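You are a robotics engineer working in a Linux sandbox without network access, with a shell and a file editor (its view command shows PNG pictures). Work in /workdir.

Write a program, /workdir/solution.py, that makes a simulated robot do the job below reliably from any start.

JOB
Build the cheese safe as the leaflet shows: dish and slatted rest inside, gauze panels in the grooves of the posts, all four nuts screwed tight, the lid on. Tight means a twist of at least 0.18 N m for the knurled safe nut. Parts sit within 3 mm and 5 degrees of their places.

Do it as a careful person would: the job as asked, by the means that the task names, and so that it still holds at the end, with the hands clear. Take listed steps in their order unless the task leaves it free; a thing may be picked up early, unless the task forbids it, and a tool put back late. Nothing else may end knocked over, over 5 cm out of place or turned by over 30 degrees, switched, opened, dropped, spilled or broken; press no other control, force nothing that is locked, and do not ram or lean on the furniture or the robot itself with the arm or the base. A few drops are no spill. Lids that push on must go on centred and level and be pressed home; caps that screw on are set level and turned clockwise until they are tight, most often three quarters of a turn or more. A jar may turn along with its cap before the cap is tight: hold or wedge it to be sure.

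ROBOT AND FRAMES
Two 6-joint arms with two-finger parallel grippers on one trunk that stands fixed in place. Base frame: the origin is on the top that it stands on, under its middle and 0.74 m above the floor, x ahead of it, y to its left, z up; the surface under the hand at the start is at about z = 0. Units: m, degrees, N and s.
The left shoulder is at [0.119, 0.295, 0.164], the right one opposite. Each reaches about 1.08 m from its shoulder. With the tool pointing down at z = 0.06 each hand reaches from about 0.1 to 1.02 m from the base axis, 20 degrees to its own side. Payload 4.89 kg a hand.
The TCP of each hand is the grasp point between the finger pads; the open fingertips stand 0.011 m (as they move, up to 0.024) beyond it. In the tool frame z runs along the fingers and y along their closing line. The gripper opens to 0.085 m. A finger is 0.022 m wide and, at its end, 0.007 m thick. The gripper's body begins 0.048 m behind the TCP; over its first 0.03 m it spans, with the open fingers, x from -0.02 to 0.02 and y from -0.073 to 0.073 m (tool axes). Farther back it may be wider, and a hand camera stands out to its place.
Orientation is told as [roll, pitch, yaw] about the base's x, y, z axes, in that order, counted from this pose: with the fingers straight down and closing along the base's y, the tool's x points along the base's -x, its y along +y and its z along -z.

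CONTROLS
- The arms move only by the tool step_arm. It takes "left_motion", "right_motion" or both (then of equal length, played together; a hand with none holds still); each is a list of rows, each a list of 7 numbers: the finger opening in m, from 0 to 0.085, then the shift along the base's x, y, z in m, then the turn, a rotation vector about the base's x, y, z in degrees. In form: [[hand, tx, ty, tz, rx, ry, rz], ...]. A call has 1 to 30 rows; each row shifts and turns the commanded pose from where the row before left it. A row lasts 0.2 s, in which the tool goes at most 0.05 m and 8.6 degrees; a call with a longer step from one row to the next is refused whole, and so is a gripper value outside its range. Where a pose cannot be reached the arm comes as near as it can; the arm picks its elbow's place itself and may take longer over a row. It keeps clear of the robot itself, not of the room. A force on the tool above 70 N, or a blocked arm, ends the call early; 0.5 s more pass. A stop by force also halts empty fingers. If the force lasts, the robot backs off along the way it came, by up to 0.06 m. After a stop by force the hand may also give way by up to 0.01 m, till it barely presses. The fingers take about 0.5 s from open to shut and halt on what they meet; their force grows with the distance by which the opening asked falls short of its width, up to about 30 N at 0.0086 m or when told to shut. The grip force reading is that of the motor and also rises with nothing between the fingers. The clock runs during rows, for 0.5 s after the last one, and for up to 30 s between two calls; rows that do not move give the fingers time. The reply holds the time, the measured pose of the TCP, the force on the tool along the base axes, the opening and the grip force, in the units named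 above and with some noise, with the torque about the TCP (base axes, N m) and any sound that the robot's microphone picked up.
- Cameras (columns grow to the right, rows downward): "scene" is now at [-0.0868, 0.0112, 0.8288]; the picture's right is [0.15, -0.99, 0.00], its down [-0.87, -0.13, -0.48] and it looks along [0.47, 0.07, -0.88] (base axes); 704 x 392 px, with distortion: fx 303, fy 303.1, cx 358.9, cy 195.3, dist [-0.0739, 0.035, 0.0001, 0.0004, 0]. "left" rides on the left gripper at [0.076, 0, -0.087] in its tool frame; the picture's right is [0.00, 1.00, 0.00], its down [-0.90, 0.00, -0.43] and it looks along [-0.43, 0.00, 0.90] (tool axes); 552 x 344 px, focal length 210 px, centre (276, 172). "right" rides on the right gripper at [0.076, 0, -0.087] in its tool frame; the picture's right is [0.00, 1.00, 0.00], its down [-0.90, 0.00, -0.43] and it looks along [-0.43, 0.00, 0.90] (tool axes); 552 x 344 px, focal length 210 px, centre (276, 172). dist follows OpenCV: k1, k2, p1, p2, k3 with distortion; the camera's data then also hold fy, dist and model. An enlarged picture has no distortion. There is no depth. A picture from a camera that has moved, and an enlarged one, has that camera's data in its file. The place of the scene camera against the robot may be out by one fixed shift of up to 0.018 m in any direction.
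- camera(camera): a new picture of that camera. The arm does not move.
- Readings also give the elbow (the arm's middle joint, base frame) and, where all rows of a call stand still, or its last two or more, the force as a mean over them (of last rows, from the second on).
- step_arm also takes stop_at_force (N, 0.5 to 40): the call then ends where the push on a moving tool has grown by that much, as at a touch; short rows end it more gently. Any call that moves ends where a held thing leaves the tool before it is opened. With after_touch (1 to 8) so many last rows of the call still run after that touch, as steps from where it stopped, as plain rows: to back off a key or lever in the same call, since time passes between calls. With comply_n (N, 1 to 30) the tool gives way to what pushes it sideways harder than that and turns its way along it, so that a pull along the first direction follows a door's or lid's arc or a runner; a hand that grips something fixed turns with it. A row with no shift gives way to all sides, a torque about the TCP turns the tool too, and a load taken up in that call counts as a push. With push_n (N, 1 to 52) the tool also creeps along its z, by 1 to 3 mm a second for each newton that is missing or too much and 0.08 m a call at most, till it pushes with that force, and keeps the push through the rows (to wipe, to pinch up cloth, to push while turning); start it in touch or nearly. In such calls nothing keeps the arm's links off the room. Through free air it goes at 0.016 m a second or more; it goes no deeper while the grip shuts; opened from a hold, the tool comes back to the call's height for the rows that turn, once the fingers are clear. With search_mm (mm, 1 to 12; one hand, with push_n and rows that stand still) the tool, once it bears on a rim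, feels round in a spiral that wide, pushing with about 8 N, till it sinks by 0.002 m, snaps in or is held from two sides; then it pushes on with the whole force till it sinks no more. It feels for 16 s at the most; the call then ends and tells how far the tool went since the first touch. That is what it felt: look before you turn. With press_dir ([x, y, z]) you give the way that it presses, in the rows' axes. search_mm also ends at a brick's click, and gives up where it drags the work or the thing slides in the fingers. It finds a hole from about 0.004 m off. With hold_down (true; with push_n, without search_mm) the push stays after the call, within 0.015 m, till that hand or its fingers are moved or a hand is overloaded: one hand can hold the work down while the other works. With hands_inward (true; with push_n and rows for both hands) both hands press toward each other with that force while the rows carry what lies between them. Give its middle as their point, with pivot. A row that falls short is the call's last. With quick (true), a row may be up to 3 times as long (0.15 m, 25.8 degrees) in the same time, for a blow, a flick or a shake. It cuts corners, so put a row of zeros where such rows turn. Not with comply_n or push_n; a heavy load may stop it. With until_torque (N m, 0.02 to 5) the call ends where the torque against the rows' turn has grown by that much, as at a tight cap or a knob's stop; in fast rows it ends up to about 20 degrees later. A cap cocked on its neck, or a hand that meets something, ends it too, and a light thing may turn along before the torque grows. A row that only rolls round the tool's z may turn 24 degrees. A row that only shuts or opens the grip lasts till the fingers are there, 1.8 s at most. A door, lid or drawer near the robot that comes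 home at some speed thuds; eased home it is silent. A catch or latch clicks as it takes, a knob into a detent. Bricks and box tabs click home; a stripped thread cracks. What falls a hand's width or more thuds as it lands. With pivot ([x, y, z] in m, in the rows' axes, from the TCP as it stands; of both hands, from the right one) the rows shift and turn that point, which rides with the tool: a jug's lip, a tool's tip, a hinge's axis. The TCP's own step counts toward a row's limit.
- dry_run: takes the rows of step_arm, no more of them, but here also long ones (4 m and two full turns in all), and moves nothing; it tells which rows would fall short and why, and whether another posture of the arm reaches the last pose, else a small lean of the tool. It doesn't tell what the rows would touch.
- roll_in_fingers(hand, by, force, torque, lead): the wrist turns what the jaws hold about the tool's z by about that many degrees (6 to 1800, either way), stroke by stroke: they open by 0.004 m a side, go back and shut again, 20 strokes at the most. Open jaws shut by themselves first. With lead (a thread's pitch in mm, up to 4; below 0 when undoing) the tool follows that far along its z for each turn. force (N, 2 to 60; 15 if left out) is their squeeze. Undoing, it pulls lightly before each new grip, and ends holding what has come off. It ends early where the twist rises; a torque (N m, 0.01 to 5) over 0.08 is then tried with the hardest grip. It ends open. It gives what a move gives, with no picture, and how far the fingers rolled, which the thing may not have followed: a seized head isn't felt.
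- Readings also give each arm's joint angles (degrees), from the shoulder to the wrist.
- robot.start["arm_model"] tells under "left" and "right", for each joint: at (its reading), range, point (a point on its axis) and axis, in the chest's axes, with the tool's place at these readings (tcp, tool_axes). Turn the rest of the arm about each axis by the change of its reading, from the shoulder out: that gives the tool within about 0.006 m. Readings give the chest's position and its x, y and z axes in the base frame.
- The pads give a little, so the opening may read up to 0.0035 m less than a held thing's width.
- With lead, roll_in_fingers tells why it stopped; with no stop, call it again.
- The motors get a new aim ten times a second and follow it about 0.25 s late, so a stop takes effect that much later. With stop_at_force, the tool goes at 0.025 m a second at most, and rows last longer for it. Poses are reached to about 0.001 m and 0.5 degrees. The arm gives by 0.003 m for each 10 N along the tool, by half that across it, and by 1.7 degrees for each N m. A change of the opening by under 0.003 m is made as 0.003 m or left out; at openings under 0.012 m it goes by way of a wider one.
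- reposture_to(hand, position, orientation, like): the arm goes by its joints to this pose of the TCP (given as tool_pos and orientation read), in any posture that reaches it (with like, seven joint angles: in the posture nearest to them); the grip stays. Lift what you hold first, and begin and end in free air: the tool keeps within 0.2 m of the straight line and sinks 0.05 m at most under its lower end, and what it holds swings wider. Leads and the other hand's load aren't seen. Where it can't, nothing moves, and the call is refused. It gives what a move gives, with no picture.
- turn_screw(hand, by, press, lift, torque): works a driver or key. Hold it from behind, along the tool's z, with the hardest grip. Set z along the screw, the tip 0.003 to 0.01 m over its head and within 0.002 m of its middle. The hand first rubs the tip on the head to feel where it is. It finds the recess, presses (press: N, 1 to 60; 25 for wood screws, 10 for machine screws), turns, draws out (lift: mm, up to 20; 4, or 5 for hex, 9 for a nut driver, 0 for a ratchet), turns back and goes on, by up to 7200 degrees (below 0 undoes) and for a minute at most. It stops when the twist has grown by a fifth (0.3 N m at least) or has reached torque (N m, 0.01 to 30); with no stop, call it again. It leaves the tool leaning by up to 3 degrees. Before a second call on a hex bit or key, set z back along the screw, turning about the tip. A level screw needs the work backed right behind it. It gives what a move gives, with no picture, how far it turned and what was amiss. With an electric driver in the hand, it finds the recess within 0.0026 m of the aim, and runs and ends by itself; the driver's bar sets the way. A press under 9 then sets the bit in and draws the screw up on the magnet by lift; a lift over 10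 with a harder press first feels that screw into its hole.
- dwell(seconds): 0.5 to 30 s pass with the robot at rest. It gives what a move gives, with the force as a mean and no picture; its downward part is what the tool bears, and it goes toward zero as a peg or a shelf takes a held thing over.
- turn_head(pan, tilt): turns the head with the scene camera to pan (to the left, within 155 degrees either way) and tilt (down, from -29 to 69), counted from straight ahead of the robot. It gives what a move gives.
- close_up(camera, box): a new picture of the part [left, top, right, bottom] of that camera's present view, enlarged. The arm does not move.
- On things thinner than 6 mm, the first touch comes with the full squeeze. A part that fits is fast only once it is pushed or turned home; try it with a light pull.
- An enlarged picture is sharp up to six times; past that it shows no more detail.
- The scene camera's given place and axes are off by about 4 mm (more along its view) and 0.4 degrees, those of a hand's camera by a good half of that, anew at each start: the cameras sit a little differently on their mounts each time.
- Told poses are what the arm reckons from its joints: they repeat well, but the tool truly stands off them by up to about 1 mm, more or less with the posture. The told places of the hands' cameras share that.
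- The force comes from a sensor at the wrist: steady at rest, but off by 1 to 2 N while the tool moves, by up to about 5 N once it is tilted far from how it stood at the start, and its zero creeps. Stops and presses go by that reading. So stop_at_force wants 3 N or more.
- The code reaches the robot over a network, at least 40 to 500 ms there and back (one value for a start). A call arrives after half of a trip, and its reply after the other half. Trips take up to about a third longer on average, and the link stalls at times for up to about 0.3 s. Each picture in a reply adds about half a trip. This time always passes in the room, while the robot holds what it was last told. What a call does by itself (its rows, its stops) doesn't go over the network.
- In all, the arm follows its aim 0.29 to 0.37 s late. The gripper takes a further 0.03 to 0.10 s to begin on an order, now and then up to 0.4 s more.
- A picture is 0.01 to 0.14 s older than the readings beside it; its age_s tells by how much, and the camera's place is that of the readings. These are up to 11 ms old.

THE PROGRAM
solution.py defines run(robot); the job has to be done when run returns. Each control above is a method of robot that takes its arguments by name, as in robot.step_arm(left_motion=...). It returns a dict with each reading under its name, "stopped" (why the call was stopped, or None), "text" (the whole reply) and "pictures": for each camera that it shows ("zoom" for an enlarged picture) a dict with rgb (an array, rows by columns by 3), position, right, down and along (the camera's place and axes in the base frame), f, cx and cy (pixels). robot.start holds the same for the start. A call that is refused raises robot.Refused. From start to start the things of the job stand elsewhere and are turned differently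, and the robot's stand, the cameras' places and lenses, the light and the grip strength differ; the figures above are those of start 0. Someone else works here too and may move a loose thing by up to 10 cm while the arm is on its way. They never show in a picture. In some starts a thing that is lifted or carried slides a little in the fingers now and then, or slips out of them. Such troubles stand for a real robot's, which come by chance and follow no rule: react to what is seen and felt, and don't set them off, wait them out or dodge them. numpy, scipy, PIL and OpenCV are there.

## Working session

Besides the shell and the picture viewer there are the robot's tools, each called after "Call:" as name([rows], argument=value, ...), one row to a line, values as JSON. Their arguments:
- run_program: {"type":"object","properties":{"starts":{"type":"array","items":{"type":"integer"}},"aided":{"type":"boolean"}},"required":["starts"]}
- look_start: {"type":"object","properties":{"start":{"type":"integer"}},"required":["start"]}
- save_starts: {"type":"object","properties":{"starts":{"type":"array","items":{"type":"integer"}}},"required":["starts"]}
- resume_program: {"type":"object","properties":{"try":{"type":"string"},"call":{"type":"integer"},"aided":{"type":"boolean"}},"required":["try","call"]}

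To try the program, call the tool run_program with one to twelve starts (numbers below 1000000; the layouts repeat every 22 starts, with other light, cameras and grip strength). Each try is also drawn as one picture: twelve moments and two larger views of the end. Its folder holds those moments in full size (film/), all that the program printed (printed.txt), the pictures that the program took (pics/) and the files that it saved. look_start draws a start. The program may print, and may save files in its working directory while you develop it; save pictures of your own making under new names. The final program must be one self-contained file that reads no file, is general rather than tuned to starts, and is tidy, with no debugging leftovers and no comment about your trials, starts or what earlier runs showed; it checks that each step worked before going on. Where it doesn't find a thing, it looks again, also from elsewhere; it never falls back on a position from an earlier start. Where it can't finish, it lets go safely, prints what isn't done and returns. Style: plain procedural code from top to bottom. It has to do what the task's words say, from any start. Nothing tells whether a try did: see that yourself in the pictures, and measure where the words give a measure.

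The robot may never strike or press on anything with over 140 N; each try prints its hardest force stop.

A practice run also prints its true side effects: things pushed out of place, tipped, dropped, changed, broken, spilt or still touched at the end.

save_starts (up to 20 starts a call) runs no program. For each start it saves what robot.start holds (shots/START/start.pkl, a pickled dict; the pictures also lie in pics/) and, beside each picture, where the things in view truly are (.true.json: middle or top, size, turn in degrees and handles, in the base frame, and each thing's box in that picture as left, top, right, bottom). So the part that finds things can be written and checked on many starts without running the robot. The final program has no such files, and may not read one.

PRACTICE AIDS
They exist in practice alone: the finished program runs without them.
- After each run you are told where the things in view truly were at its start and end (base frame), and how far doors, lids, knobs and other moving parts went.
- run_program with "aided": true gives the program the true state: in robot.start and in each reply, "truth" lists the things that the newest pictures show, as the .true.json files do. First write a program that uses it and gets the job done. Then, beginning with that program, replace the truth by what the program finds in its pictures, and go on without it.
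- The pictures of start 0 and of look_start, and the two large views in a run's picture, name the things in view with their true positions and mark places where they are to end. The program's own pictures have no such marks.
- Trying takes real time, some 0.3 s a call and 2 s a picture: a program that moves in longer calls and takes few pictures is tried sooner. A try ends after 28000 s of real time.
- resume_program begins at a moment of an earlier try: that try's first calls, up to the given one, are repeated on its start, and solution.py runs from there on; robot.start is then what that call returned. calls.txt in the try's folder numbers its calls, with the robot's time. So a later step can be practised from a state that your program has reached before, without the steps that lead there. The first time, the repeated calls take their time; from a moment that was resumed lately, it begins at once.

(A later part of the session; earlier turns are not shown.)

```bash
cd /workdir && cat src/a_head.py src/b_shapes.py src/c_arm.py
```

```text
"""Builds the cheese safe: dish, rest, posts, panels, top frame, nuts and lid, in the leaflet's order.

Every part is found and measured with the hand cameras by fitting its known edges to the pictures.
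Poses are 4 x 4 matrices in the base frame; lengths are in metres and angles in degrees.
"""
import heapq
import itertools

import cv2
import numpy as np
from scipy.spatial.transform import Rotation

HANDS = ("left", "right")
OTHER = {"left": "right", "right": "left"}
SIDE = {"left": 1.0, "right": -1.0}
X, Y, Z = np.eye(3)
DOWN = np.diag([-1.0, 1.0, -1.0])
OPEN = 0.085

# The state of the job: the robot, its last readings, and the things as they were last seen.
now = {}
things = {}


class Trouble(Exception):
    """A step could not be done."""


# ---------------------------------------------------------------- poses

def unit(v):
    v = np.asarray(v, float)
    return v / np.maximum(np.linalg.norm(v, axis=-1, keepdims=True), 1e-12)


def turn(vector):
    return Rotation.from_rotvec(np.asarray(vector, float), degrees=True).as_matrix()


def turn_vector(R):
    return Rotation.from_matrix(R).as_rotvec(degrees=True)


def pose(position=(0, 0, 0), R=None, yaw=0.0):
    T = np.eye(4)
    T[:3, :3] = turn(yaw * Z) if R is None else R
    T[:3, 3] = position
    return T


def inverse(T):
    return pose(-T[:3, :3].T @ T[:3, 3], T[:3, :3].T)


def apply(T, points):
    return np.asarray(points, float) @ T[:3, :3].T + T[:3, 3]


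def shifted(T, by):
    return pose(T[:3, 3] + by, T[:3, :3])


def raised(T, by):
    return shifted(T, by * Z)


def wrap(angle, period=360.0):
    return (angle + period / 2) % period - period / 2


def yaw_of(T):
    return np.degrees(np.arctan2(T[1, 0], T[0, 0]))


def tilt_of(T):
    return np.degrees(np.arccos(np.clip(T[2, 2], -1, 1)))


def swing(a, b):
    """The shortest turn that takes the direction a to b."""
    axis = np.cross(a, b)
    if np.linalg.norm(axis) < 1e-9:
        axis = np.cross(a, Y if abs(a[1]) < 0.9 else X)
    return turn(unit(axis) * np.degrees(np.arctan2(np.linalg.norm(np.cross(a, b)), np.dot(a, b))))


def pointing(yaw, lean=0.0):
    """Tool axes for fingers down; a positive lean moves the wrist away from the camera's side."""
    return turn(yaw * Z) @ turn(lean * Y) @ DOWN


def apart(A, B):
    """The distance and the angle between two poses."""
    return np.linalg.norm(A[:3, 3] - B[:3, 3]), np.linalg.norm(turn_vector(A[:3, :3] @ B[:3, :3].T))


# ---------------------------------------------------------------- the parts of the kit
# A part's origin is the middle of its underside. Its solids are boxes and upright cylinders; its
# edges are what the cameras fit: straight lines, level rings, and the outlines of round barrels.

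BASE_TOP, SEAT, ROD_TOP = 0.020, 0.015, 0.159
CORNERS = [(0.095, 0.062), (-0.095, 0.062), (-0.095, -0.062), (0.095, -0.062)]
POST_H, PANEL_H, FRAME_H, NUT_H, DISH_H, REST_H = 0.116, 0.109, 0.012, 0.017, 0.019, 0.044
LID_PLUG, TRAY_TOP = 0.009, 0.008
PITCH, NUT_REST, TIGHT, STROKE = 0.001, 0.0053, 0.28, 310.0
PANELS, ROUND = ("long", "short"), ("dish", "nut")


def box(x, y, hx, hy, z0, z1):
    return [x, y, (z0 + z1) / 2, hx, hy, (z1 - z0) / 2, 0]


def cylinder(x, y, radius, z0, z1):
    return [x, y, (z0 + z1) / 2, radius, radius, (z1 - z0) / 2, 1]


def outline(points):
    return [(points[i - 1], points[i]) for i in range(len(points))]


def rectangle(x, y, hx, hy, z):
    return outline([(x + a * hx, y + b * hy, z) for a, b in ((1, 1), (-1, 1), (-1, -1), (1, -1))])


def box_edges(x, y, hx, hy, z0, z1):
    uprights = [((x + a * hx, y + b * hy, z0), (x + a * hx, y + b * hy, z1)) for a in (-1, 1) for b in (-1, 1)]
    return rectangle(x, y, hx, hy, z0) + rectangle(x, y, hx, hy, z1) + uprights


def skin(solids, count=160):
    """Points scattered over the faces of these solids."""
    chance = np.random.default_rng(0)
    solids = np.array(solids, float)
    areas = solids[:, [4, 3, 3]] * solids[:, [5, 5, 4]] * (1, 1, 3)
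    which, axis = np.divmod(chance.choice(areas.size, count, p=areas.ravel() / areas.sum()), 3)
    local = chance.uniform(-0.8, 0.8, (count, 3))
    local[np.arange(count), axis] = chance.choice((-1, 1), count)
    is_round = solids[which, 6] > 0
    local[is_round, :2] = unit(local[is_round, :2]) * np.where(axis[is_round] == 2, 0.65, 1.0)[:, None]
    return solids[which, :3] + local * solids[which, 3:6]


def shape(solids, lines=(), rings=(), barrels=(), spacing=0.003, colour=None, painted=None):
    points, tangents = [np.zeros((0, 3))], [np.zeros((0, 3))]
    for a, b in lines:
        a, b = np.array(a), np.array(b)
        length = np.linalg.norm(b - a)
        count = int(np.clip(length / spacing, 3, 24))
        margin = min(0.0015 / length, 0.3)
        points.append(a + np.linspace(margin, 1 - margin, count)[:, None] * (b - a))
        tangents.append(np.tile(unit(b - a), (count, 1)))
    for x, y, radius, z in rings:
        a = np.linspace(0, 2 * np.pi, int(np.clip(2 * np.pi * radius / spacing, 16, 48)), endpoint=False)
        points.append(np.c_[x + radius * np.cos(a), y + radius * np.sin(a), 0 * a + z])
        tangents.append(np.c_[-np.sin(a), np.cos(a), 0 * a])
    return {"solids": np.array(solids, float), "points": np.vstack(points), "tangents": np.vstack(tangents),
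            "barrels": list(barrels), "colour": colour, "faces": skin(painted or solids)}


def merged(parts):
    """One shape of several parts that stand square to each other; the first of them gives its colour."""
    solids, points, tangents, barrels, faces = [], [], [], [], []
    for kind, T in parts:
        model = SHAPES[kind]
        sizes = model["solids"][:, [4, 3, 5, 6] if abs(T[0, 1]) > 0.7 else [3, 4, 5, 6]]
        solids.append(np.c_[apply(T, model["solids"][:, :3]), sizes])
        points.append(apply(T, model["points"]))
        tangents.append(model["tangents"] @ T[:3, :3].T)
        barrels += [(x + T[0, 3], y + T[1, 3], r, z0 + T[2, 3], z1 + T[2, 3]) for x, y, r, z0, z1 in model["barrels"]]
        if model["colour"] == SHAPES[parts[0][0]]["colour"]:
            faces.append(apply(T, model["faces"]))
    return {"solids": np.vstack(solids), "points": np.vstack(points), "tangents": np.vstack(tangents),
            "barrels": barrels, "colour": SHAPES[parts[0][0]]["colour"], "faces": np.vstack(faces)}


def base_shape():
    lines = rectangle(0, 0, 0.1148, 0.0818, BASE_TOP - 0.0003)
    for x, y in CORNERS:
        lines += rectangle(x, y, 0.0126, 0.0126, BASE_TOP)
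    for x in (-0.068, 0.068):
        lines += rectangle(x, 0, 0.0055, 0.0446, BASE_TOP)
    rods = [cylinder(x, y, 0.003, SEAT, ROD_TOP) for x, y in CORNERS]
    plate = [box(0, 0, 0.115, 0.082, 0, BASE_TOP)]
    return shape(plate + rods, lines, [(0, 0, 0.0216, BASE_TOP)], [(x, y, 0.003, 0.10, 0.153) for x, y in CORNERS],
                 spacing=0.004, colour="wood", painted=plate)


def dish_shape():
    rim = [cylinder(0.0196 * np.cos(a), 0.0196 * np.sin(a), 0.0008, DISH_H - 0.0005, DISH_H) for a in np.arange(24) * np.pi / 12]
    return shape([cylinder(0, 0, 0.021, 0, DISH_H)], rings=[(0, 0, 0.0208, DISH_H), (0, 0, 0.0183, DISH_H), (0, 0, 0.0205, 0.001)],
                 barrels=[(0, 0, 0.021, 0.003, 0.016)], spacing=0.002, colour="white", painted=rim)


def rest_shape():
    solids, lines = [], []
    for y in (0, -0.036, 0.036):
        solids.append(box(0, y, 0.078, 0.009, 0.036, REST_H))
        lines += box_edges(0, y, 0.0778, 0.0089, 0.0362, REST_H - 0.0002)
    for x in (-0.068, 0.068):
        solids.append(box(x, 0, 0.005, 0.044, 0, 0.036))
        lines += box_edges(x, 0, 0.0049, 0.0438, 0.0002, 0.0358)
    return shape(solids, lines, spacing=0.004, colour="wood")


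def post_shape():
    """The grooves face along +x and +y."""
    w, g, d = 0.0118, 0.0035, 0.007
    plan = [(-w, -w), (w, -w), (w, -g), (d, -g), (d, g), (w, g), (w, w), (g, w), (g, d), (-g, d), (-g, w), (-w, w)]
    lines = outline([(x, y, POST_H - 0.0003) for x, y in plan])
    lines += [(a, b) for a, b in outline([(x, y, 0.0003) for x, y in plan]) if w in np.abs(np.add(a, b) / 2)]
    lines += [((x, y, 0.002), (x, y, POST_H - 0.002)) for x, y in plan if w in (abs(x), abs(y))]
    return shape([box(0, 0, 0.012, 0.012, 0, POST_H)], lines, [(0, 0, 0.0036, POST_H)], spacing=0.0015, colour="wood")


def panel_shape(length):
    h, stile, rail = length / 2, 0.016, 0.014
    lines = box_edges(0, 0, h - 0.0002, 0.003, 0.0002, PANEL_H - 0.0002)
    for y in (-0.003, 0.003):
        lines += outline([(h - stile, y, rail), (stile - h, y, rail), (stile - h, y, PANEL_H - rail), (h - stile, y, PANEL_H - rail)])
    bars = [box(s * (h - stile / 2), 0, stile / 2, 0.003, 0, PANEL_H) for s in (-1, 1)]
    bars += [box(0, 0, h, 0.003, z, z + rail) for z in (0, PANEL_H - rail)]
    return shape([box(0, 0, h, 0.003, 0, PANEL_H)], lines, colour="green", painted=bars)


def frame_shape():
    solids = [box(0, y, 0.113, 0.0175, 0, FRAME_H) for y in (-0.0625, 0.0625)]
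    solids += [box(x, 0, 0.019, 0.045, 0, FRAME_H) for x in (-0.094, 0.094)]
    lines = box_edges(0, 0, 0.1128, 0.0798, 0.0002, FRAME_H - 0.0002) + box_edges(0, 0, 0.075, 0.045, 0, FRAME_H)
    return shape(solids, lines, [(x, y, 0.0036, FRAME_H) for x, y in CORNERS], spacing=0.004, colour="wood")


def nut_shape():
    rings = [(0.0124, NUT_H), (0.0131, 0.0158), (0.0131, 0.0052), (0.0097, 0), (0.0043, NUT_H), (0.0043, 0)]
    return shape([cylinder(0, 0, 0.0132, 0.005, NUT_H), cylinder(0, 0, 0.0097, 0, 0.005)], rings=[(0, 0, *ring) for ring in rings],
                 barrels=[(0, 0, 0.0133, 0.006, 0.015), (0, 0, 0.0097, 0.001, 0.004)], spacing=0.0015, colour="brass")


def lid_shape():
    plate, plug = box(0, 0, 0.081, 0.051, LID_PLUG, 0.014), box(0, 0, 0.074, 0.044, 0, LID_PLUG)
    knob = [cylinder(0, 0, 0.013, 0.028, 0.044), cylinder(0, 0, 0.008, 0.014, 0.028)]
    return shape([plate, plug] + knob, box_edges(0, 0, 0.0808, 0.0508, LID_PLUG + 0.0002, 0.0138), [(0, 0, 0.011, 0.014)],
                 [(0, 0, 0.013, 0.030, 0.040)], spacing=0.004, colour="green", painted=[plate])


SHAPES = {
    "base": base_shape(), "dish": dish_shape(), "rest": rest_shape(), "post": post_shape(), "long": panel_shape(0.175),
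    "short": panel_shape(0.109), "frame": frame_shape(), "nut": nut_shape(), "lid": lid_shape(),
    "tray": shape([box(0, 0, 0.14, 0.135, 0, TRAY_TOP)]),
    "leaflet": shape([box(0.025 * k, 0, 0.0125, 0.22, 0, 0.036 * (k + 1)) for k in range(8)]),
    "beyond": shape([box(x + 0.25, y - 0.6, 0.25, 0.6, -0.1, 0.155) for x, y in ((0, 0.25), (0.015, 0.32), (0.04, 0.41), (0.075, 0.6))]),
    "table": shape([box(0.35, 0, 0.6, 1.0, -0.1, 0)]),
    "mast": shape([cylinder(0, 0, 0.075, 0, 0.9)]),
}

# The parts that are the same when they are turned over, and that turn.
OVERTURNS = {"post": pose(POST_H * Z, turn(180 * unit(X + Y))), "long": pose(PANEL_H * Z, turn(180 * X)),
             "short": pose(PANEL_H * Z, turn(180 * X)), "frame": pose(FRAME_H * Z, turn(180 * X))}

# How the panels and posts stand in their rack.
RACK = [("long", pose((x, 0, TRAY_TOP), yaw=90)) for x in (0.045, 0.11)]
RACK += [("short", pose((-0.025, y, TRAY_TOP), yaw=90)) for y in (-0.069, 0.069)]
RACK += [("post", pose((-0.105, y, TRAY_TOP), yaw=90)) for y in (-0.099, -0.033, 0.033, 0.099)]
SHAPES["rack"] = merged(RACK)


def note(name, kind, T):
    things[name] = {"kind": kind, "pose": T}

# ---------------------------------------------------------------- the arms' shape and clearance

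WRIST, OFFSET, UPPER, FORE, SHOULDER_Z = 0.2423, 0.134, 0.425, 0.392, 0.164
ROLL_LIMIT, MARGIN = 171.0, 0.016


def tip_reach(width):
    """How far the fingertips stand beyond the TCP at this opening."""
    return 0.0244 - 0.0572 * (1 - np.sqrt(1 - (width / 0.1144 - 0.087) ** 2))


def posture(hand, T):
    """Where the arm's joints stand for this tool pose, or None when it is out of reach."""
    side, foot = SIDE[hand], now["foot"][hand]
    wrist = T[:3, 3] - WRIST * T[:3, 2]
    span = np.hypot(*(wrist - foot)[:2])
    if span < OFFSET + 0.012:
        return None
    pan = np.arctan2(wrist[1] - foot[1], wrist[0] - foot[0]) + side * np.arcsin(OFFSET / span)
    out, across = np.array([np.cos(pan), np.sin(pan), 0]), np.array([-np.sin(pan), np.cos(pan), 0])
    link = np.cross(T[:3, 2], across)
    if np.linalg.norm(link) < 0.3:
        return None
    link = unit(link)
    heel = wrist - 0.1 * link
    r, h = (heel - foot) @ out, heel[2] - SHOULDER_Z
    reach = np.hypot(r, h)
    if not 0.15 < reach < 0.80:
        return None
    lift = np.arctan2(h, r) + np.arccos((UPPER ** 2 + reach ** 2 - FORE ** 2) / (2 * UPPER * reach))
    if not -15 < np.degrees(lift) < 170:
        return None
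    shoulder = foot + SHOULDER_Z * Z
    return {"pan": np.degrees(pan), "inward": -side * across, "shoulder": shoulder, "wrist": wrist, "heel": heel,
            "elbow": shoulder + UPPER * (np.cos(lift) * out + np.sin(lift) * Z),
            "roll": np.degrees(np.arctan2(-link @ T[:3, 1], -link @ T[:3, 0]))}


def beads(a, b, radius, count):
    """Spheres in a row, each as x, y, z and radius."""
    return np.c_[np.linspace(a, b, count), np.full(count, radius)]


def hand_spheres(width):
    tip, w = tip_reach(width), width / 2
    spheres = [beads((0, 0, -0.24), (0, 0, -0.12), 0.041, 6), beads((0, -0.02, -0.085), (0, 0.02, -0.085), 0.026, 3),
               beads((0, -0.008, -0.066), (0, 0.008, -0.066), 0.02, 2), beads((-0.045, 0, -0.103), (0.08, 0, -0.1), 0.021, 6)]
    for s in (-1, 1):
        for x in (-0.0075, 0, 0.0075):
            spheres.append(beads((x, s * (w + 0.0035), tip - 0.0035), (x, s * (w + 0.0035), tip - 0.009), 0.0037, 2))
        for x in (-0.005, 0.005):
            spheres.append(beads((x, s * (w + 0.0063), tip - 0.012), (x, s * (w + 0.0063), tip - 0.04), 0.0068, 5))
            spheres.append(beads((x, s * (w + 0.018), tip - 0.052), (x, s * (0.054 + 0.1 * w), -0.058 - 0.5 * w), 0.013, 4))
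    return np.vstack(spheres)


def moved(T, spheres):
    return np.c_[apply(T, spheres[:, :3]), spheres[:, 3]]


def arm_spheres(p):
    """The shoulder with the upper arm, and the rest of the arm up to the wrist."""
    s, e, n = p["shoulder"], p["elbow"], p["inward"]
    upper = [beads(s, s + 0.155 * n, 0.062, 7), beads(s + 0.138 * n, e + 0.138 * n, 0.052, 12),
             beads(s - 0.12 * Z, s - 0.04 * Z, 0.072, 3)]
    lower = [beads(e + 0.15 * n, e, 0.062, 4), beads(e, p["heel"] - 0.127 * n, 0.043, 12),
             beads(p["heel"] - 0.15 * n, p["heel"], 0.044, 5), beads(p["heel"], p["wrist"], 0.046, 4)]
    return np.vstack(upper), np.vstack(lower)


def part_spheres(kind):
    """Spheres that fill a part's solids."""
    spheres = []
    for solid in SHAPES[kind]["solids"]:
        radius = min(solid[3:6].min(), 0.012)
        half = solid[3:6] - radius
        axes = [np.linspace(-h, h, int(np.ceil(2 * h / 0.016)) + 1) for h in half]
        grid = np.stack(np.meshgrid(*axes), -1).reshape(-1, 3)
        if solid[6]:
            grid = grid[np.hypot(grid[:, 0], grid[:, 1]) < half[0] + 1e-6]
        spheres.append(np.c_[grid + solid[:3], np.full(len(grid), radius)])
    return np.vstack(spheres)


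def sphere_gap(a, b):
    return (np.linalg.norm(a[:, None, :3] - b[None, :, :3], axis=2) - a[:, 3:] - b[:, 3]).min()


def placed(solids, T):
    """Solids at a pose: their axes, middles, half sizes, and which of them are round."""
    return np.tile(T[:3, :3], (len(solids), 1, 1)), apply(T, solids[:, :3]), solids[:, 3:6], solids[:, 6] > 0


def solids_of(names):
    each = [placed(SHAPES[things[name]["kind"]]["solids"], things[name]["pose"]) for name in names]
    return [np.concatenate(column) for column in zip(placed(np.zeros((0, 7)), np.eye(4)), *each)]


def solid_gap(spheres, solids):
    axes, middle, half, is_round = solids
    if not len(middle):
        return 1.0
    local = np.abs((spheres[None, :, :3] - middle[:, None]) @ axes)
    local[is_round, :, 0] = np.hypot(local[is_round, :, 0], local[is_round, :, 1])
    local[is_round, :, 1] = -1
    out = local - half[:, None]
    return (np.linalg.norm(np.maximum(out, 0), axis=2) + np.minimum(out.max(2), 0) - spheres[:, 3]).min()


def clearance(hand, poses, width=None, ignore=(), load=True):
    """The least gap between the arm, with what it holds, and everything else, over these poses."""
    held = now["held"][hand]
    solids = solids_of([n for n in things if n not in ignore and n not in [h and h["name"] for h in now["held"].values()]])
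    mine = hand_spheres(now["width"][hand] if width is None else width)
    cargo = moved(held["pose"], part_spheres(things[held["name"]]["kind"])) if held and load else np.zeros((0, 4))
    other = OTHER[hand]
    others = moved(tool(other), hand_spheres(OPEN))
    if posture(other, tool(other)):
        others = np.vstack([others, *arm_spheres(posture(other, tool(other)))])
    least = 1.0
    for T in poses:
        p = posture(hand, T)
        if p is None or abs(p["roll"]) > ROLL_LIMIT:
            return -1.0
        upper, lower = arm_spheres(p)
        end = moved(T, np.vstack([mine, cargo]))
        everything = np.vstack([upper[:-3], lower, end])
        least = min(least, solid_gap(everything, solids), sphere_gap(end, upper) - 0.005,
                    sphere_gap(everything, others) - 0.02)
        if least < -0.02:
            break
    return least


# ---------------------------------------------------------------- moving

def take_in(reply):
    if "left_tool_pos" in reply:
        now["reply"] = reply
        for hand, held in now["held"].items():
            if held:
                things[held["name"]]["pose"] = tool(hand) @ held["pose"]
    return reply


def tool(hand):
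    reply = now["reply"]
    R = Rotation.from_euler("xyz", reply[hand + "_orientation"], degrees=True).as_matrix()
    return pose(reply[hand + "_tool_pos"], R @ DOWN)


def opening(hand):
    return now["reply"][hand + "_grip_width"]


def force(hand):
    return np.array(now["reply"][hand + "_force"])


def is_holding(hand):
    held = now["held"][hand]
    return held is not None and abs(opening(hand) + 0.0008 - held["width"]) < 0.0035


def rows_for(hand, poses):
    """The rows that take the tool through these poses, from where it stands."""
    return [[now["grip"][hand], *(B[:3, 3] - A[:3, 3]).tolist(), *turn_vector(B[:3, :3] @ A[:3, :3].T).tolist()]
            for A, B in zip([tool(hand)] + poses, poses)]


def send(hand, poses, still=2, **options):
    """Plays the poses as rows. Returns False when the call was stopped."""
    rows = rows_for(hand, poses) + [[now["grip"][hand], 0, 0, 0, 0, 0, 0]] * still
    for first in range(0, len(rows), 30):
        stopped = take_in(now["robot"].step_arm(**{hand + "_motion": rows[first:first + 30]}, **options))["stopped"]
        if now["held"][hand] and not is_holding(hand):
            name, now["held"][hand] = now["held"][hand]["name"], None
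            log("SLIP", name, state(hand), stopped and stopped[:60], now["reply"].get("sound"))
            raise Trouble("the %s slipped out of the fingers" % name)
        if stopped:
            log("STOP", stopped[:90] if "as was asked" in stopped else "HARD " + stopped, state(hand), now["reply"].get("sound") or "")
            return False
    return True


def paced(curve, step, angle, ease=True):
    """Poses along a curve on 0 to 1, at most this far apart, with a soft start and end."""
    marks = np.linspace(0, 1, 13)
    probes = [curve(t) for t in marks]
    cost = [max(d / step, a / angle, 1e-9) for d, a in (apart(A, B) for A, B in zip(probes, probes[1:]))]
    total = np.r_[0, np.cumsum(cost)]
    count = int(np.ceil(total[-1]))
    weights = [0.5] + [1.0] * (count - 1) + [0.5] if ease and total[-1] > 0.5 else [1.0] * count
    return [curve(t) for t in np.interp(np.cumsum(weights) / sum(weights) * total[-1], total, marks)]


def line(A, B, step=0.04, angle=7.5, ease=True):
    spin = turn_vector(B[:3, :3] @ A[:3, :3].T)
    return paced(lambda t: pose(A[:3, 3] + t * (B[:3, 3] - A[:3, 3]), turn(t * spin) @ A[:3, :3]), step, angle, ease)


def arc(hand, A, B):
    """The way from A to B round the arm's foot, turning the hand the way that its last joint allows."""
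    foot, ends = now["foot"][hand], []
    for T in (A, B):
        p = posture(hand, T)
        if p is None:
            return None
        upright = swing(T[:3, 2], -Z) @ T[:3, :3] @ DOWN
        guess = p["pan"] + p["roll"]
        yaw = guess + wrap(yaw_of(upright) - guess)
        x, y, _ = p["wrist"] - foot
        ends.append(np.r_[np.hypot(x, y), np.arctan2(y, x), T[2, 3], yaw, turn_vector(turn(-yaw * Z) @ T[:3, :3] @ DOWN)])

    def curve(t):
        v = ends[0] + t * (ends[1] - ends[0])
        R = turn(v[3] * Z) @ turn(v[4:]) @ DOWN
        place = foot + v[0] * np.array([np.cos(v[1]), np.sin(v[1]), 0]) + WRIST * R[:, 2]
        return pose((place[0], place[1], v[2]), R)
    return paced(curve, 0.045, 8.2)


def shortfall(hand, way, ends, enough):
    """By how much a way misses its margin; near a cramped end the margin is no wider than the room there."""
    worst, least = 0.0, min([0.009] + [room - 0.002 for _, room in ends])
    halves = [pose((P[:3, 3] + Q[:3, 3]) / 2, turn(turn_vector(Q[:3, :3] @ P[:3, :3].T) / 2) @ P[:3, :3]) for P, Q in zip(way, way[1:])]
    for T in way[::-1] + halves:
        margin = min([MARGIN] + [room - 0.002 + 0.25 * np.hypot(*(T - end)[:2, 3]) for end, room in ends])
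        room = clearance(hand, [T])
        worst = max(worst, margin - room if room > least else 1.0)
        if worst > enough:
            break
    return worst


def route(hand, goal, start=None):
    """The lowest clear way to the goal: up, across and down. None when there is none."""
    start = tool(hand) if start is None else start
    ends = [(T, clearance(hand, [T])) for T in (start, goal)]
    if ends[1][1] < 0:
        return None
    low = min(start[2, 3], goal[2, 3])
    heights = [(start[2, 3], goal[2, 3])] + [(max(z, start[2, 3]), max(z, goal[2, 3])) for z in np.arange(low + 0.04, 0.5, 0.04)]
    best = (MARGIN, None)
    for za, zb in heights:
        A, B = raised(start, za - start[2, 3]), raised(goal, zb - goal[2, 3])
        across = arc(hand, A, B)
        if across is not None:
            way = (line(start, A) if za > start[2, 3] else []) + across + (line(B, goal) if zb > goal[2, 3] else [])
            best = min(best, (shortfall(hand, [start] + way, ends, best[0]), way), key=lambda b: b[0])
            if best[0] <= 0:
                break
    return best[1]


def is_taken(hand, way):
    """Whether the robot itself would take this way to its end."""
    way = way[::-1][::len(way) // 28 + 1][::-1]
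    return "fall short" not in now["robot"].dry_run(**{hand + "_motion": rows_for(hand, way)})["text"]


def travel(hand, goal, way=None):
    way = way or route(hand, goal)
    if way is None:
        raise Trouble("the %s arm has no clear way" % hand)
    arrived = send(hand, way)
    distance, angle = apart(tool(hand), goal)
    if not arrived or distance > 0.006 or angle > 2.5:
        raise Trouble("the %s arm did not arrive" % hand)


def creep(hand, goal, step=0.001, limit=4.0):
    """Moves in a straight line. Returns False where the tool touched something on the way."""
    return send(hand, line(tool(hand), goal, step, 1.0, ease=False), stop_at_force=limit)


def lift_clear(hand):
    """Raises the hand, and what it holds, straight up until it is free of everything."""
    heights = np.arange(0.035, 0.2, 0.02)
    rise = next((h for h in heights if clearance(hand, [raised(tool(hand), h)]) > 0.002), heights[0])
    creep(hand, raised(tool(hand), rise), 0.005, 15.0)


def park(hand):
    """Takes an arm out of the other's way, as far to its own side as its shoulder may swing."""
    middle = (things["rack"]["pose"][1, 3] + things["tray"]["pose"][1, 3]) / 2
    for aside in (0.4, 0.35, 0.3, 0.25, 0.2, 0.15):
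        goal = pose((0.5, middle + SIDE[hand] * aside, 0.37), DOWN)
        way = clearance(hand, [goal]) > 0.015 and route(hand, goal)
        if way:
            return travel(hand, goal, way)


def work_with(hand):
    if now["working"] != hand:
        park(OTHER[hand])
        now["working"] = hand


def set_grip(hand, width):
    now["grip"][hand] = float(np.clip(width, 0, OPEN))
    send(hand, [], still=1)
    now["width"][hand] = opening(hand)


def begin(robot):
    things.clear()
    SHAPES["safe"] = SHAPES["base"]
    now.clear()
    now.update(robot=robot, reply=robot.start, held=dict.fromkeys(HANDS), grip=dict.fromkeys(HANDS, OPEN),
               width=dict.fromkeys(HANDS, OPEN), mount={hand: np.eye(4) for hand in HANDS}, built={}, working=None)
    chest = np.array(robot.start["chest position"]) * (1, 1, 0)
    now["foot"] = {hand: chest + robot.start["arm_model"][hand]["point"][0] for hand in HANDS}
    note("mast", "mast", pose(chest - 0.02 * X))
    note("table", "table", np.eye(4))
```

```bash
cd /workdir && cat src/d_see.py
```

```text
# ---------------------------------------------------------------- pictures

CAMERA = pose((0.0755, 0, -0.0872), np.c_[(0, 1, 0), (-0.9026, 0, -0.4305), (-0.4305, 0, 0.9026)])
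FOCAL, COLUMNS, ROWS = 210.3, 552, 344

# Colours as log brightness, log red over green and log green over blue, counted from the table's: middle and spread.
COLOURS = {
    "wood": ((-0.60, 0.24, 0.26), (0.60, 0.08, 0.14)),
    "green": ((-0.50, -0.22, 0.13), (0.65, 0.08, 0.13)),
    "white": ((-0.15, -0.02, -0.06), (0.40, 0.07, 0.09)),
    "brass": ((-1.05, 0.24, 0.68), (0.80, 0.15, 0.19)),
    "blue": ((-1.00, -0.65, -0.60), (0.80, 0.35, 0.28)),
}


def as_picture(hand, shot):
    return {"hand": hand, "told": pose(shot["position"], np.c_[shot["right"], shot["down"], shot["along"]]),
            "f": shot["f"], "centre": np.array([shot["cx"], shot["cy"]]) - 0.5, "tool": tool(hand),
            "width": opening(hand), "log": np.log(shot["rgb"].astype(np.float32) + 8), "blurred": {}}


def picture(hand, points=None, most=5.0):
    """A new picture from a hand's camera, enlarged as far as it still shows these points."""
    if points is not None:
        local = apply(inverse(tool(hand) @ CAMERA @ now["mount"][hand]), points)
        size = np.array([COLUMNS, ROWS])
        uv = np.clip(FOCAL * local[:, :2] / np.maximum(local[:, 2:], 0.02) + size / 2, 0, size)
        half = size / 2 * max(((uv.max(0) - uv.min(0)) / size).max(), 1 / most)
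        if half[0] < 0.45 * COLUMNS:
            middle = np.clip((uv.max(0) + uv.min(0)) / 2, half, size - half)
            frame = [int(round(v)) for v in (*(middle - half), *(middle + half))]
            return as_picture(hand, now["robot"].close_up(camera=hand, box=frame)["pictures"]["zoom"])
    return as_picture(hand, now["robot"].camera(camera=hand)["pictures"][hand])


def bounds(kind, T, margin):
    """The corners of a box round a part."""
    solids = SHAPES[kind]["solids"]
    low, high = (solids[:, :3] - solids[:, 3:6]).min(0) - margin, (solids[:, :3] + solids[:, 3:6]).max(0) + margin
    return apply(T, np.stack(np.meshgrid(*np.c_[low, high]), -1).reshape(-1, 3))


def middle_of(kind, T):
    return bounds(kind, T, 0).mean(0)


def size_of(kind):
    """The radius of a sphere round a part."""
    return np.linalg.norm(SHAPES[kind]["points"] - middle_of(kind, np.eye(4)), axis=1).max()


def viewpoint(target, distance, yaw, lean, above=0.25):
    """The tool pose from which the camera has the target at this distance, clear of the fingers."""
    R = pointing(yaw, lean)
    return pose(target - R @ apply(CAMERA, distance * unit([0, -above, 1])), R)


def camera_of(pic):
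    return pic["told"] @ now["mount"][pic["hand"]]


def project(pic, points):
    local = apply(inverse(camera_of(pic)), points)
    return pic["f"] * local[..., :2] / np.maximum(local[..., 2:], 1e-3) + pic["centre"]


def on_plane(pic, uv, z):
    """The points at height z that these pixels show."""
    C = camera_of(pic)
    uv = (np.asarray(uv, float) - pic["centre"]) / pic["f"]
    rays = np.concatenate([uv, np.ones_like(uv[..., :1])], -1) @ C[:3, :3].T
    return C[:3, 3] + rays * ((z - C[2, 3]) / np.minimum(rays[..., 2:], -1e-3))


def in_frame(uv, margin=2):
    return (uv[..., 0] > margin) & (uv[..., 0] < COLUMNS - 1 - margin) & (uv[..., 1] > margin) & (uv[..., 1] < ROWS - 1 - margin)


def sample(image, uv):
    return cv2.remap(image, uv.astype(np.float32), None, cv2.INTER_LINEAR, borderMode=cv2.BORDER_REPLICATE)


def blurred(pic, sigma):
    if sigma not in pic["blurred"]:
        pic["blurred"][sigma] = cv2.GaussianBlur(pic["log"], (0, 0), sigma)
    return pic["blurred"][sigma]


def finger_solids(pic):
    """Boxes round the fingers and the gripper's body, as they stood for this picture."""
    w, tip = pic["width"] / 2, tip_reach(pic["width"])
    rows = [box(0, 0, 0.022, 0.042, -0.11, -0.047)]
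    for s in (-1, 1):
        rows += [box(0, s * (w + 0.0035), 0.012, 0.0043, tip - 0.04, tip + 0.001),
                 box(0, s * (w + 0.0065), 0.0095, 0.0075, tip - 0.04, tip - 0.004),
                 box(0, s * (w + 0.015), 0.017, 0.018, tip - 0.062, tip - 0.036),
                 box(0, s * (w / 2 + 0.036), 0.021, w / 2 + 0.03, -0.1, tip - 0.052)]
    return placed(np.array(rows), pic["tool"])


def first_hit(eye, points, solids):
    """For each point, the share of the way to it at which a ray from the eye first meets a solid; 1 where it meets none."""
    axes, middle, half, is_round = solids
    half = (half - 0.0006)[:, None]
    origin = (eye - middle)[:, None] @ axes
    ray = (points - eye)[None] @ axes + 1e-12
    near, far = np.minimum((-half - origin) / ray, (half - origin) / ray), np.maximum((-half - origin) / ray, (half - origin) / ray)
    a, b = (ray[..., :2] ** 2).sum(2), (ray[..., :2] * origin[..., :2]).sum(2)
    root = b * b - a * ((origin[..., :2] ** 2).sum(2) - half[..., 0] ** 2)
    near[is_round, :, 0] = np.where(root > 0, (-b - np.sqrt(np.abs(root))) / a, 9)[is_round]
    far[is_round, :, 0] = ((-b + np.sqrt(np.abs(root))) / a)[is_round]
    near, far = near.max(2), far.min(2)
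    return np.where((near < far) & (far > 0), near, 1.0).min(0, initial=1.0)


def hidden(eye, points, solids):
    """Which of these points the solids hide from the eye."""
    return first_hit(eye, points, solids) < 1


def obstacles(ignore):
    """The solids that may hide something."""
    return solids_of([name for name in things if name not in ignore and len(SHAPES[things[name]["kind"]]["points"])])


def in_sight(kind, T, pic, others, points):
    """Which points of a part are in the picture and not hidden by the part itself, the fingers or the others."""
    seen = in_frame(project(pic, points), 4)
    for solids in (placed(SHAPES[kind]["solids"], T), finger_solids(pic), others):
        seen[seen] = ~hidden(camera_of(pic)[:3, 3], points[seen], solids)
    return seen


# ---------------------------------------------------------------- fitting a part's edges

def edges_in_view(kind, T, pic, others, keep=None):
    """The edge points of a part that this picture can show, and for each the direction across its edge."""
    model, eye = SHAPES[kind], camera_of(pic)[:3, 3]
    points, tangents = [model["points"]], [model["tangents"]]
    for x, y, radius, z0, z1 in model["barrels"]:
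        to_eye = (apply(inverse(T), eye) - (x, y, 0)) * (1, 1, 0)
        lean = radius / max(np.linalg.norm(to_eye), radius * 1.01)
        heights = np.linspace(z0, z1, int(np.clip((z1 - z0) / 0.002, 3, 12)))
        for s in (-1, 1):
            rim = (x, y, 0) + radius * (lean * unit(to_eye) + s * np.sqrt(1 - lean ** 2) * np.cross(Z, unit(to_eye)))
            points.append(rim + heights[:, None] * Z)
            tangents.append(np.tile(Z, (len(heights), 1)))
    points, tangents = np.vstack(points), np.vstack(tangents)
    if keep is not None:
        points, tangents = points[keep(points)], tangents[keep(points)]
    points, tangents = apply(T, points), tangents @ T[:3, :3].T
    across = np.cross(unit(points - eye), tangents)
    seen = in_sight(kind, T, pic, others, points) & (np.linalg.norm(across, axis=1) > 0.12)
    return points[seen], unit(across[seen])


def edge_profiles(pic, points, across, reach):
    """How strong an edge the picture shows at each offset from each point; also the offsets and a pixel's size."""
    eye = camera_of(pic)
    pixel = np.median((points - eye[:3, 3]) @ eye[:3, 2]) / pic["f"]
    sigma = 0.8 if reach < 14 * pixel else 1.6
    step = max(0.6 * sigma * pixel, reach / 45)
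    count = int(np.ceil(max(reach, 3 * pixel) / step)) + 2
    offsets = np.arange(-count, count + 1) * step
    along = np.cross(across, unit(points - eye[:3, 3]))
    line_points = points[:, None] + offsets[None, :, None] * across[:, None]
    colour = sum(sample(blurred(pic, sigma), project(pic, line_points + k * pixel * along[:, None])) for k in (-1.5, 0, 1.5)) / 3
    slope = np.gradient(colour, axis=1) * (sigma + 0.8) * pixel / step
    brightness = slope.mean(2, keepdims=True)
    strength = np.sqrt(brightness[..., 0] ** 2 + 2 * ((slope - brightness) ** 2).sum(2))
    return strength * in_frame(project(pic, line_points)), offsets, pixel


def edge_peaks(strength, offsets, count=4):
    """The clearest few edges on each profile: their offsets, and weights from 0 to 1."""
    before, here, after = strength[:, :-2], strength[:, 1:-1], strength[:, 2:]
    floor = np.percentile(strength, 30, axis=1)[:, None]
    height = np.where((here > before) & (here >= after), np.maximum(here - floor, 0), 0)
    where = offsets[1:-1] + 0.5 * (offsets[1] - offsets[0]) * (before - after) / np.minimum(before + after - 2 * here, -1e-9)
    best = np.argsort(-height, axis=1)[:, :count]
    height, where = np.take_along_axis(height, best, 1), np.take_along_axis(where, best, 1)
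    return np.where(height > 0, where, 1.0), height ** 2 / (height ** 2 + 0.04 ** 2) * np.sqrt(height / (height[:, :1] + 1e-9))


def nudged(T, step, pivot):
    """The pose after a small shift and turn (radians) about the pivot."""
    R = Rotation.from_rotvec(step[3:6]).as_matrix()
    return pose(pivot + step[:3] + R @ (T[:3, 3] - pivot), R @ T[:3, :3])


def fit(kind, T, pics, slack, about=None, axes=None, ignore=(), keep=None, calibrate=False):
    """Fits a part's edges to the pictures. Returns its pose and the share of its edges that were found.

    slack says how far the first guess may be off: three shifts and three turns, along the given axes and about the
    given point. With calibrate, the camera's seat on its hand is fitted too.
    """
    others = obstacles(ignore)
    pivot = middle_of(kind, T) if about is None else np.array(about)
    spread = np.kron(np.eye(2), np.eye(3) if axes is None else axes) * np.r_[slack[:3], np.radians(slack[3:])]
    spread = np.block([[spread, np.zeros((6, 6))],
                       [np.zeros((6, 6)), np.diag([0.003] * 3 + [0.006] * 3) * (1 if calibrate else 1e-4)]])
    hand, total, share = pics[0]["hand"], np.zeros(12), 0.0
    chance = np.random.default_rng(0)
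    for stage, reach in enumerate((None, 0.005, 0.0025, 0.0015, 0.0015)):
        views = []
        for pic in pics:
            points, across = edges_in_view(kind, T, pic, others, keep)
            if len(points) >= 8:
                C = camera_of(pic)
                effect = np.c_[across, np.cross(points - pivot, across), -across @ C[:3, :3],
                               -np.cross(points - C[:3, 3], across) @ C[:3, :3]] @ spread
                views.append((pic, points, across, effect))
        if not views:
            return T, 0.0
        effect = np.vstack([view[3] for view in views])
        if stage == 0:
            reach = min(2.2 * np.percentile(np.linalg.norm(effect, axis=1), 90), 0.02)
            step = best_guess(views, reach, chance) if reach > 0.003 else np.zeros(12)
        else:
            profiles = [edge_profiles(pic, points, across, reach) for pic, points, across, _ in views]
            peaks = [edge_peaks(strength, offsets) for strength, offsets, _ in profiles]
            where, weight = np.vstack([p[0] for p in peaks]), np.vstack([p[1] for p in peaks])
            pixel = np.concatenate([np.full(len(p[0]), p[2]) for p in profiles])
            tolerance = np.hypot(reach / 5, 0.6 * pixel)[:, None]
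            step = np.zeros(12)
            for _ in range(6):
                match = weight * np.exp(-0.5 * ((where - (effect @ step)[:, None]) / tolerance) ** 2)
                belief = match / (match.sum(1, keepdims=True) + 0.15) / (3 * tolerance) ** 2
                step = np.linalg.solve(effect.T @ (belief.sum(1)[:, None] * effect) + np.eye(12),
                                       effect.T @ (belief * where).sum(1) - total)
            share = found_share(match.max(1), effect[:, :6])
        total += step
        T = nudged(T, spread[:6, :6] @ step[:6], pivot)
        pivot = pivot + spread[:3, :6] @ step[:6]
        if calibrate:
            now["mount"][hand] = now["mount"][hand] @ nudged(np.eye(4), spread[6:, 6:] @ step[6:], np.zeros(3))
    return T, share


def found_share(found, effect):
    """The share of the edges that were found, marked down where those that fix one direction are missing."""
    floor = 4e-6 * np.eye(6)
    weakest = np.linalg.eigvals(np.linalg.solve(effect.T @ effect + floor, effect.T @ (found[:, None] * effect) + found.mean() * floor))
    now["weak"] = "%.2f %.2f %d" % (found.mean(), weakest.real.min(), len(found))  # dev
    return np.sqrt(found.mean() * max(weakest.real.min(), 0))


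def best_guess(views, reach, chance):
    """Of many small changes of a pose, the one that lays most edge points on edges of the pictures."""
    tables = []
    for pic, points, across, effect in views:
        pick = slice(None, None, 1 + len(points) * len(views) // 260)
        strength, offsets, _ = edge_profiles(pic, points[pick], across[pick], reach)
        strength = np.maximum(strength - np.percentile(strength, 40, axis=1)[:, None], 0)
        tables.append((strength ** 2 / (strength ** 2 + 0.05 ** 2), offsets, effect[pick]))
    guesses = np.zeros((1, 12))
    for scatter, blur in ((1.0, 0.0012), (0.35, 0.0007), (0.12, 0.0004), (0.05, 0.0003)):
        guesses = np.vstack([guesses, guesses[chance.integers(len(guesses), size=2500)] + scatter * chance.normal(size=(2500, 12))])
        score, count = 0.0, 0
        for table, offsets, effect in tables:
            step = offsets[1] - offsets[0]
            table = cv2.GaussianBlur(table.astype(np.float32), (0, 1), blur / step)
            index = np.clip(np.round((guesses @ effect.T - offsets[0]) / step).astype(int), 0, len(offsets) - 1)
            score, count = score + table[np.arange(len(table)), index].sum(1), count + len(table)
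        guesses = guesses[np.argsort(-(score / count - 0.003 * (guesses ** 2).sum(1)))[:25]]
    return guesses[0]


# ---------------------------------------------------------------- finding a part on the table

def tints(pic):
    """The picture's colours, counted from the table's."""
    if "tints" not in pic:
        log = blurred(pic, 0.8)
        tint = np.dstack([log.mean(2), log[..., 0] - log[..., 1], log[..., 1] - log[..., 2]])
        if pic["f"] < 1.05 * FOCAL:
            places = on_plane(pic, np.dstack(np.meshgrid(np.arange(0, COLUMNS, 4), np.arange(0, ROWS, 4))), 0)
            near = tint[::4, ::4][(np.abs(places[..., 0] - 0.33) < 0.33) & (np.abs(places[..., 1] - 0.05) < 0.65)]
            warm = near[(near[:, 1] > 0.02) & (near[:, 2] > 0.04) & (near[:, 2] < 0.45)]
            if len(warm) > 800:
                now["table", pic["hand"]] = np.median(warm[warm[:, 0] > np.percentile(warm[:, 0], 55)], axis=0)
        pic["tints"] = tint - np.float32(now.get(("table", pic["hand"]), (5.0, 0.17, 0.22)))
    return pic["tints"]


def likeness(pic, colour):
    middle, spread = COLOURS[colour]
    return np.exp(-0.5 * (((tints(pic) - middle) / spread) ** 2).sum(2)).astype(np.float32)


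def depths(pic, solids):
    """For each pixel, how far ahead of the camera it meets these solids, up to a metre."""
    coarse = np.dstack(np.meshgrid(np.arange(2, COLUMNS, 4), np.arange(2, ROWS, 4)))
    ends = apply(camera_of(pic), np.dstack([(coarse - pic["centre"]) / pic["f"], np.ones(coarse.shape[:2])]))
    return cv2.resize(np.float32([first_hit(camera_of(pic)[:3, 3], row, solids) for row in ends]), (COLUMNS, ROWS))


def ground_grid(pic, area, z, cell):
    """Points of a level grid over the area, where they lie in the picture, and which of them it shows."""
    xs, ys = np.arange(area[0], area[1], cell), np.arange(area[2], area[3], cell)
    points = np.dstack([*np.meshgrid(xs, ys, indexing="ij"), np.full((len(xs), len(ys)), z)])
    uv = project(pic, points)
    return points, uv, in_frame(uv) & (sample(depths(pic, finger_solids(pic)), uv) > 0.9)


def search(kind, pic, area, resting, yaws, count=3):
    """The likeliest poses of a part that rests in the area (x from, x to, y from, y to), from one picture."""
    model = SHAPES[kind]
    points, tangents = apply(resting, model["points"]), model["tangents"] @ resting[:3, :3].T
    face = apply(resting, model["faces"])
    top = face[:, 2].max()
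    face = face[face[:, 2] > top - 0.001][:40]
    level = np.flatnonzero((np.abs(tangents[:, 2]) < 0.3) & (np.abs(points[:, 2] - top) < 0.002))
    pick = level[np.linspace(0, len(level) - 1, min(len(level), 90)).astype(int)]
    points, tangents = points[pick], tangents[pick]
    radius = np.hypot(points[:, 0], points[:, 1]).max()
    cell = np.clip(radius / 45, 0.001, 0.003)
    pad = int(radius / cell) + 3
    grid, uv, shown = ground_grid(pic, np.array(area) + np.array([-1, 1, -1, 1]) * pad * cell, top, cell)
    flat = cv2.GaussianBlur(sample(blurred(pic, 0.8), uv), (0, 0), 0.7)
    gx, gy = np.gradient(flat, axis=(0, 1))
    slopes = [np.linalg.norm(gx * np.cos(a) + gy * np.sin(a), axis=2) for a in np.radians(np.arange(12) * 15)]
    edges = []
    for k in range(12):
        strength = np.maximum(slopes[k] - slopes[k - 6], 0) * shown
        edges.append(cv2.GaussianBlur(np.float32(strength / (strength + 0.05)), (0, 0), 0.9))
    paint = np.float32(sample(likeness(pic, model["colour"]), uv) * shown)
    size = np.array(shown.shape) - 2 * pad

    def gathered(maps, offsets):
        return sum(m[pad + i:pad + i + size[0], pad + j:pad + j + size[1]] for m, (i, j) in zip(maps, offsets)) / len(offsets)

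    best, best_yaw = np.zeros(size, np.float32), np.zeros(size)
    for yaw in yaws:
        R = turn(yaw * Z)
        sector = np.round((np.degrees(np.arctan2(tangents[:, 1], tangents[:, 0])) + yaw + 90) / 15).astype(int) % 12
        score = gathered([edges[k] for k in sector], np.round((points @ R.T)[:, :2] / cell).astype(int))
        score = score * (0.1 + gathered([paint] * len(face), np.round((face @ R.T)[:, :2] / cell).astype(int)))
        best_yaw[score > best] = yaw
        best = np.maximum(best, score)
    found = []
    for _ in range(count):
        i, j = np.unravel_index(best.argmax(), best.shape)
        found.append(pose(grid[pad + i, pad + j] * (1, 1, 0), yaw=best_yaw[i, j]) @ resting)
        cv2.circle(best, (int(j), int(i)), int(0.015 / cell), 0, -1)
    return found


def colour_share(kind, T, pic, ignore=()):
    """How much of the part's faces has its colour in the picture."""
    points = apply(T, SHAPES[kind]["faces"])
    points = points[in_sight(kind, T, pic, obstacles(ignore), points)]
    if len(points) < 5:
        return 0.0
    return np.mean(sample(likeness(pic, SHAPES[kind]["colour"]), project(pic, points)[None]) > 0.08)



# ---------------------------------------------------------------- finding a part that may lie any way up

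LOOKS = Rotation.random(300, random_state=0).as_matrix()[:, 0]
LANDINGS = np.array([turn(vector) for vector in (0 * X, 180 * X, 90 * X, -90 * X, 90 * Y, -90 * Y)])


def probes(kind):
    """A few of a part's edge points with their tangents and of its face points, and from which directions each shows."""
    model = SHAPES[kind]
    pick = np.linspace(0, len(model["points"]) - 1, 70).astype(int)
    points, body = np.vstack([model["points"][pick], model["faces"][:50]]), placed(model["solids"], np.eye(4))
    shows = np.array([~hidden(look, points, body) for look in LOOKS])
    return np.float32(points - middle_of(kind, np.eye(4))), np.float32(model["tangents"][pick]), shows


def clues(pic, colour, depth, blur):
    """For each pixel: the direction of the edges near it as a doubled angle, the part's colour, and the known depth."""
    gy, gx = np.gradient(blurred(pic, max(0.8, blur / 3)), axis=(0, 1))
    xx, yy, xy = (cv2.GaussianBlur((a * b).sum(2), (0, 0), blur) for a, b in ((gx, gx), (gy, gy), (gx, gy)))
    strength = xx + yy + 0.004 / blur ** 2
    paint = cv2.GaussianBlur(np.float32(likeness(pic, colour) > 0.08), (0, 0), blur)
    return np.float32(np.dstack([(yy - xx) / strength, -2 * xy / strength, 2 * paint - 1, depth]))


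def agreement(marks, turns, middles, pic, maps):
    """How well a picture bears out each of many poses of a part."""
    points, tangents, shows = marks
    C, edges = camera_of(pic), len(tangents)
    R, t = np.float32(C[:3, :3].T @ turns), np.float32(apply(inverse(C), middles))
    local = R @ points.T + t[:, :, None]
    rays = local[:, :2] / np.maximum(local[:, 2:], 0.02)
    found = sample(maps, pic["f"] * rays.transpose(0, 2, 1) + pic["centre"])
    seen = shows[(-(t[:, None] @ R)[:, 0] @ LOOKS.T).argmax(1)] & (local[:, 2] < found[..., 3] - 0.002)
    seen &= in_frame(pic["f"] * rays.transpose(0, 2, 1) + pic["centre"])
    along = R @ tangents.T
    u, v = (along[:, :2] - rays[..., :edges] * along[:, 2:]).transpose(1, 0, 2)
    match = (found[:, :edges, 0] * (u * u - v * v) + found[:, :edges, 1] * 2 * u * v) / (u * u + v * v + 0.05)
    return (((match - 0.15) * seen[:, :edges]).sum(1) / (seen[:, :edges].sum(1) + 0.3 * edges)
            + 0.4 * (found[:, edges:, 2] * seen[:, edges:]).sum(1) / (seen[:, edges:].sum(1) + 15))


def hunt(kind, pics, place, radius, ignore):
    """The likeliest pose of a part that lies near a place, any way up, on the table or on the known things."""
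    marks, chance = probes(kind), np.random.default_rng(0)
    solids = solids_of([name for name in things if name not in ignore and things[name]["kind"] != "cloth"])
    known = [np.minimum(depths(pic, solids), np.where(depths(pic, finger_solids(pic)) < 0.9, 0, 1)) for pic in pics]
    across = np.arange(-radius - 0.12, radius + 0.12, 0.005)
    ground = np.dstack([*np.meshgrid(place[0] + across, place[1] + across), np.zeros((len(across), len(across)))])
    floor = np.float32([100 * (1 - first_hit(place * (1, 1, 0) + 100 * Z, row, solids)) for row in ground])
    size, number = size_of(kind), 30000
    lean = chance.normal(size=(number, 3)) * (1, 1, 0) * chance.choice((2, 8, 30), (number, 1))
    turns = turn(chance.uniform(0, 360, (number, 1)) * Z) @ turn(lean) @ LANDINGS[chance.integers(6, size=number)]
    middles = place + chance.uniform(-radius, radius, (number, 3))
    for stage, blur in enumerate((0.006, 0.006, 0.004, 0.004, 0.0025, 0.0025, 0.0015, 0.0015, 0.001)):
        blur = min(blur, size / 5)
        if stage:
            parent = np.r_[np.arange(len(turns)), chance.integers(len(turns), size=5000)]
            scatter = blur * chance.uniform(0.2, 1.5, (len(parent), 1)) * (np.arange(len(parent)) >= len(turns))[:, None]
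            turns = turn(np.degrees(1.3 * scatter / size) * chance.normal(size=(len(parent), 3))) @ turns[parent]
            middles = middles[parent] + scatter * chance.normal(size=(len(parent), 3))
        spots = (turns @ marks[0].T).transpose(0, 2, 1)
        resting = (sample(floor, (spots[..., :2] + middles[:, None, :2] - place[:2] - across[0]) / 0.005) - spots[..., 2])
        middles[:, 2] = np.clip(middles[:, 2], np.percentile(resting, 90, axis=1) - 0.004, resting.max(1) + 0.01)
        score = 0
        for pic, depth in zip(pics, known):
            maps = clues(pic, SHAPES[kind]["colour"], depth, max(blur * pic["f"] / np.linalg.norm(camera_of(pic)[:3, 3] - place), 1.0))
            score = score + agreement(marks, turns, middles, pic, maps)
        best = distinct(score, turns, middles, 1.5 * blur + 0.002, size, 240 // (stage + 1))
        turns, middles = turns[best], middles[best]
        now["hunt"] = score[best] / len(pics)  # dev
    return pose(middles[0], turns[0]) @ pose(-middle_of(kind, np.eye(4)))


def distinct(score, turns, middles, gap, size, count):
    """The numbers of the best poses, leaving out those that are close to a better one."""
    order, best = np.argsort(-score)[:3000], []
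    features = np.c_[middles, size * turns[:, :, 2]]
    while len(order) and len(best) < count:
        best.append(order[0])
        order = order[np.linalg.norm(features[order] - features[order[0]], axis=1) > gap]
    return best
```

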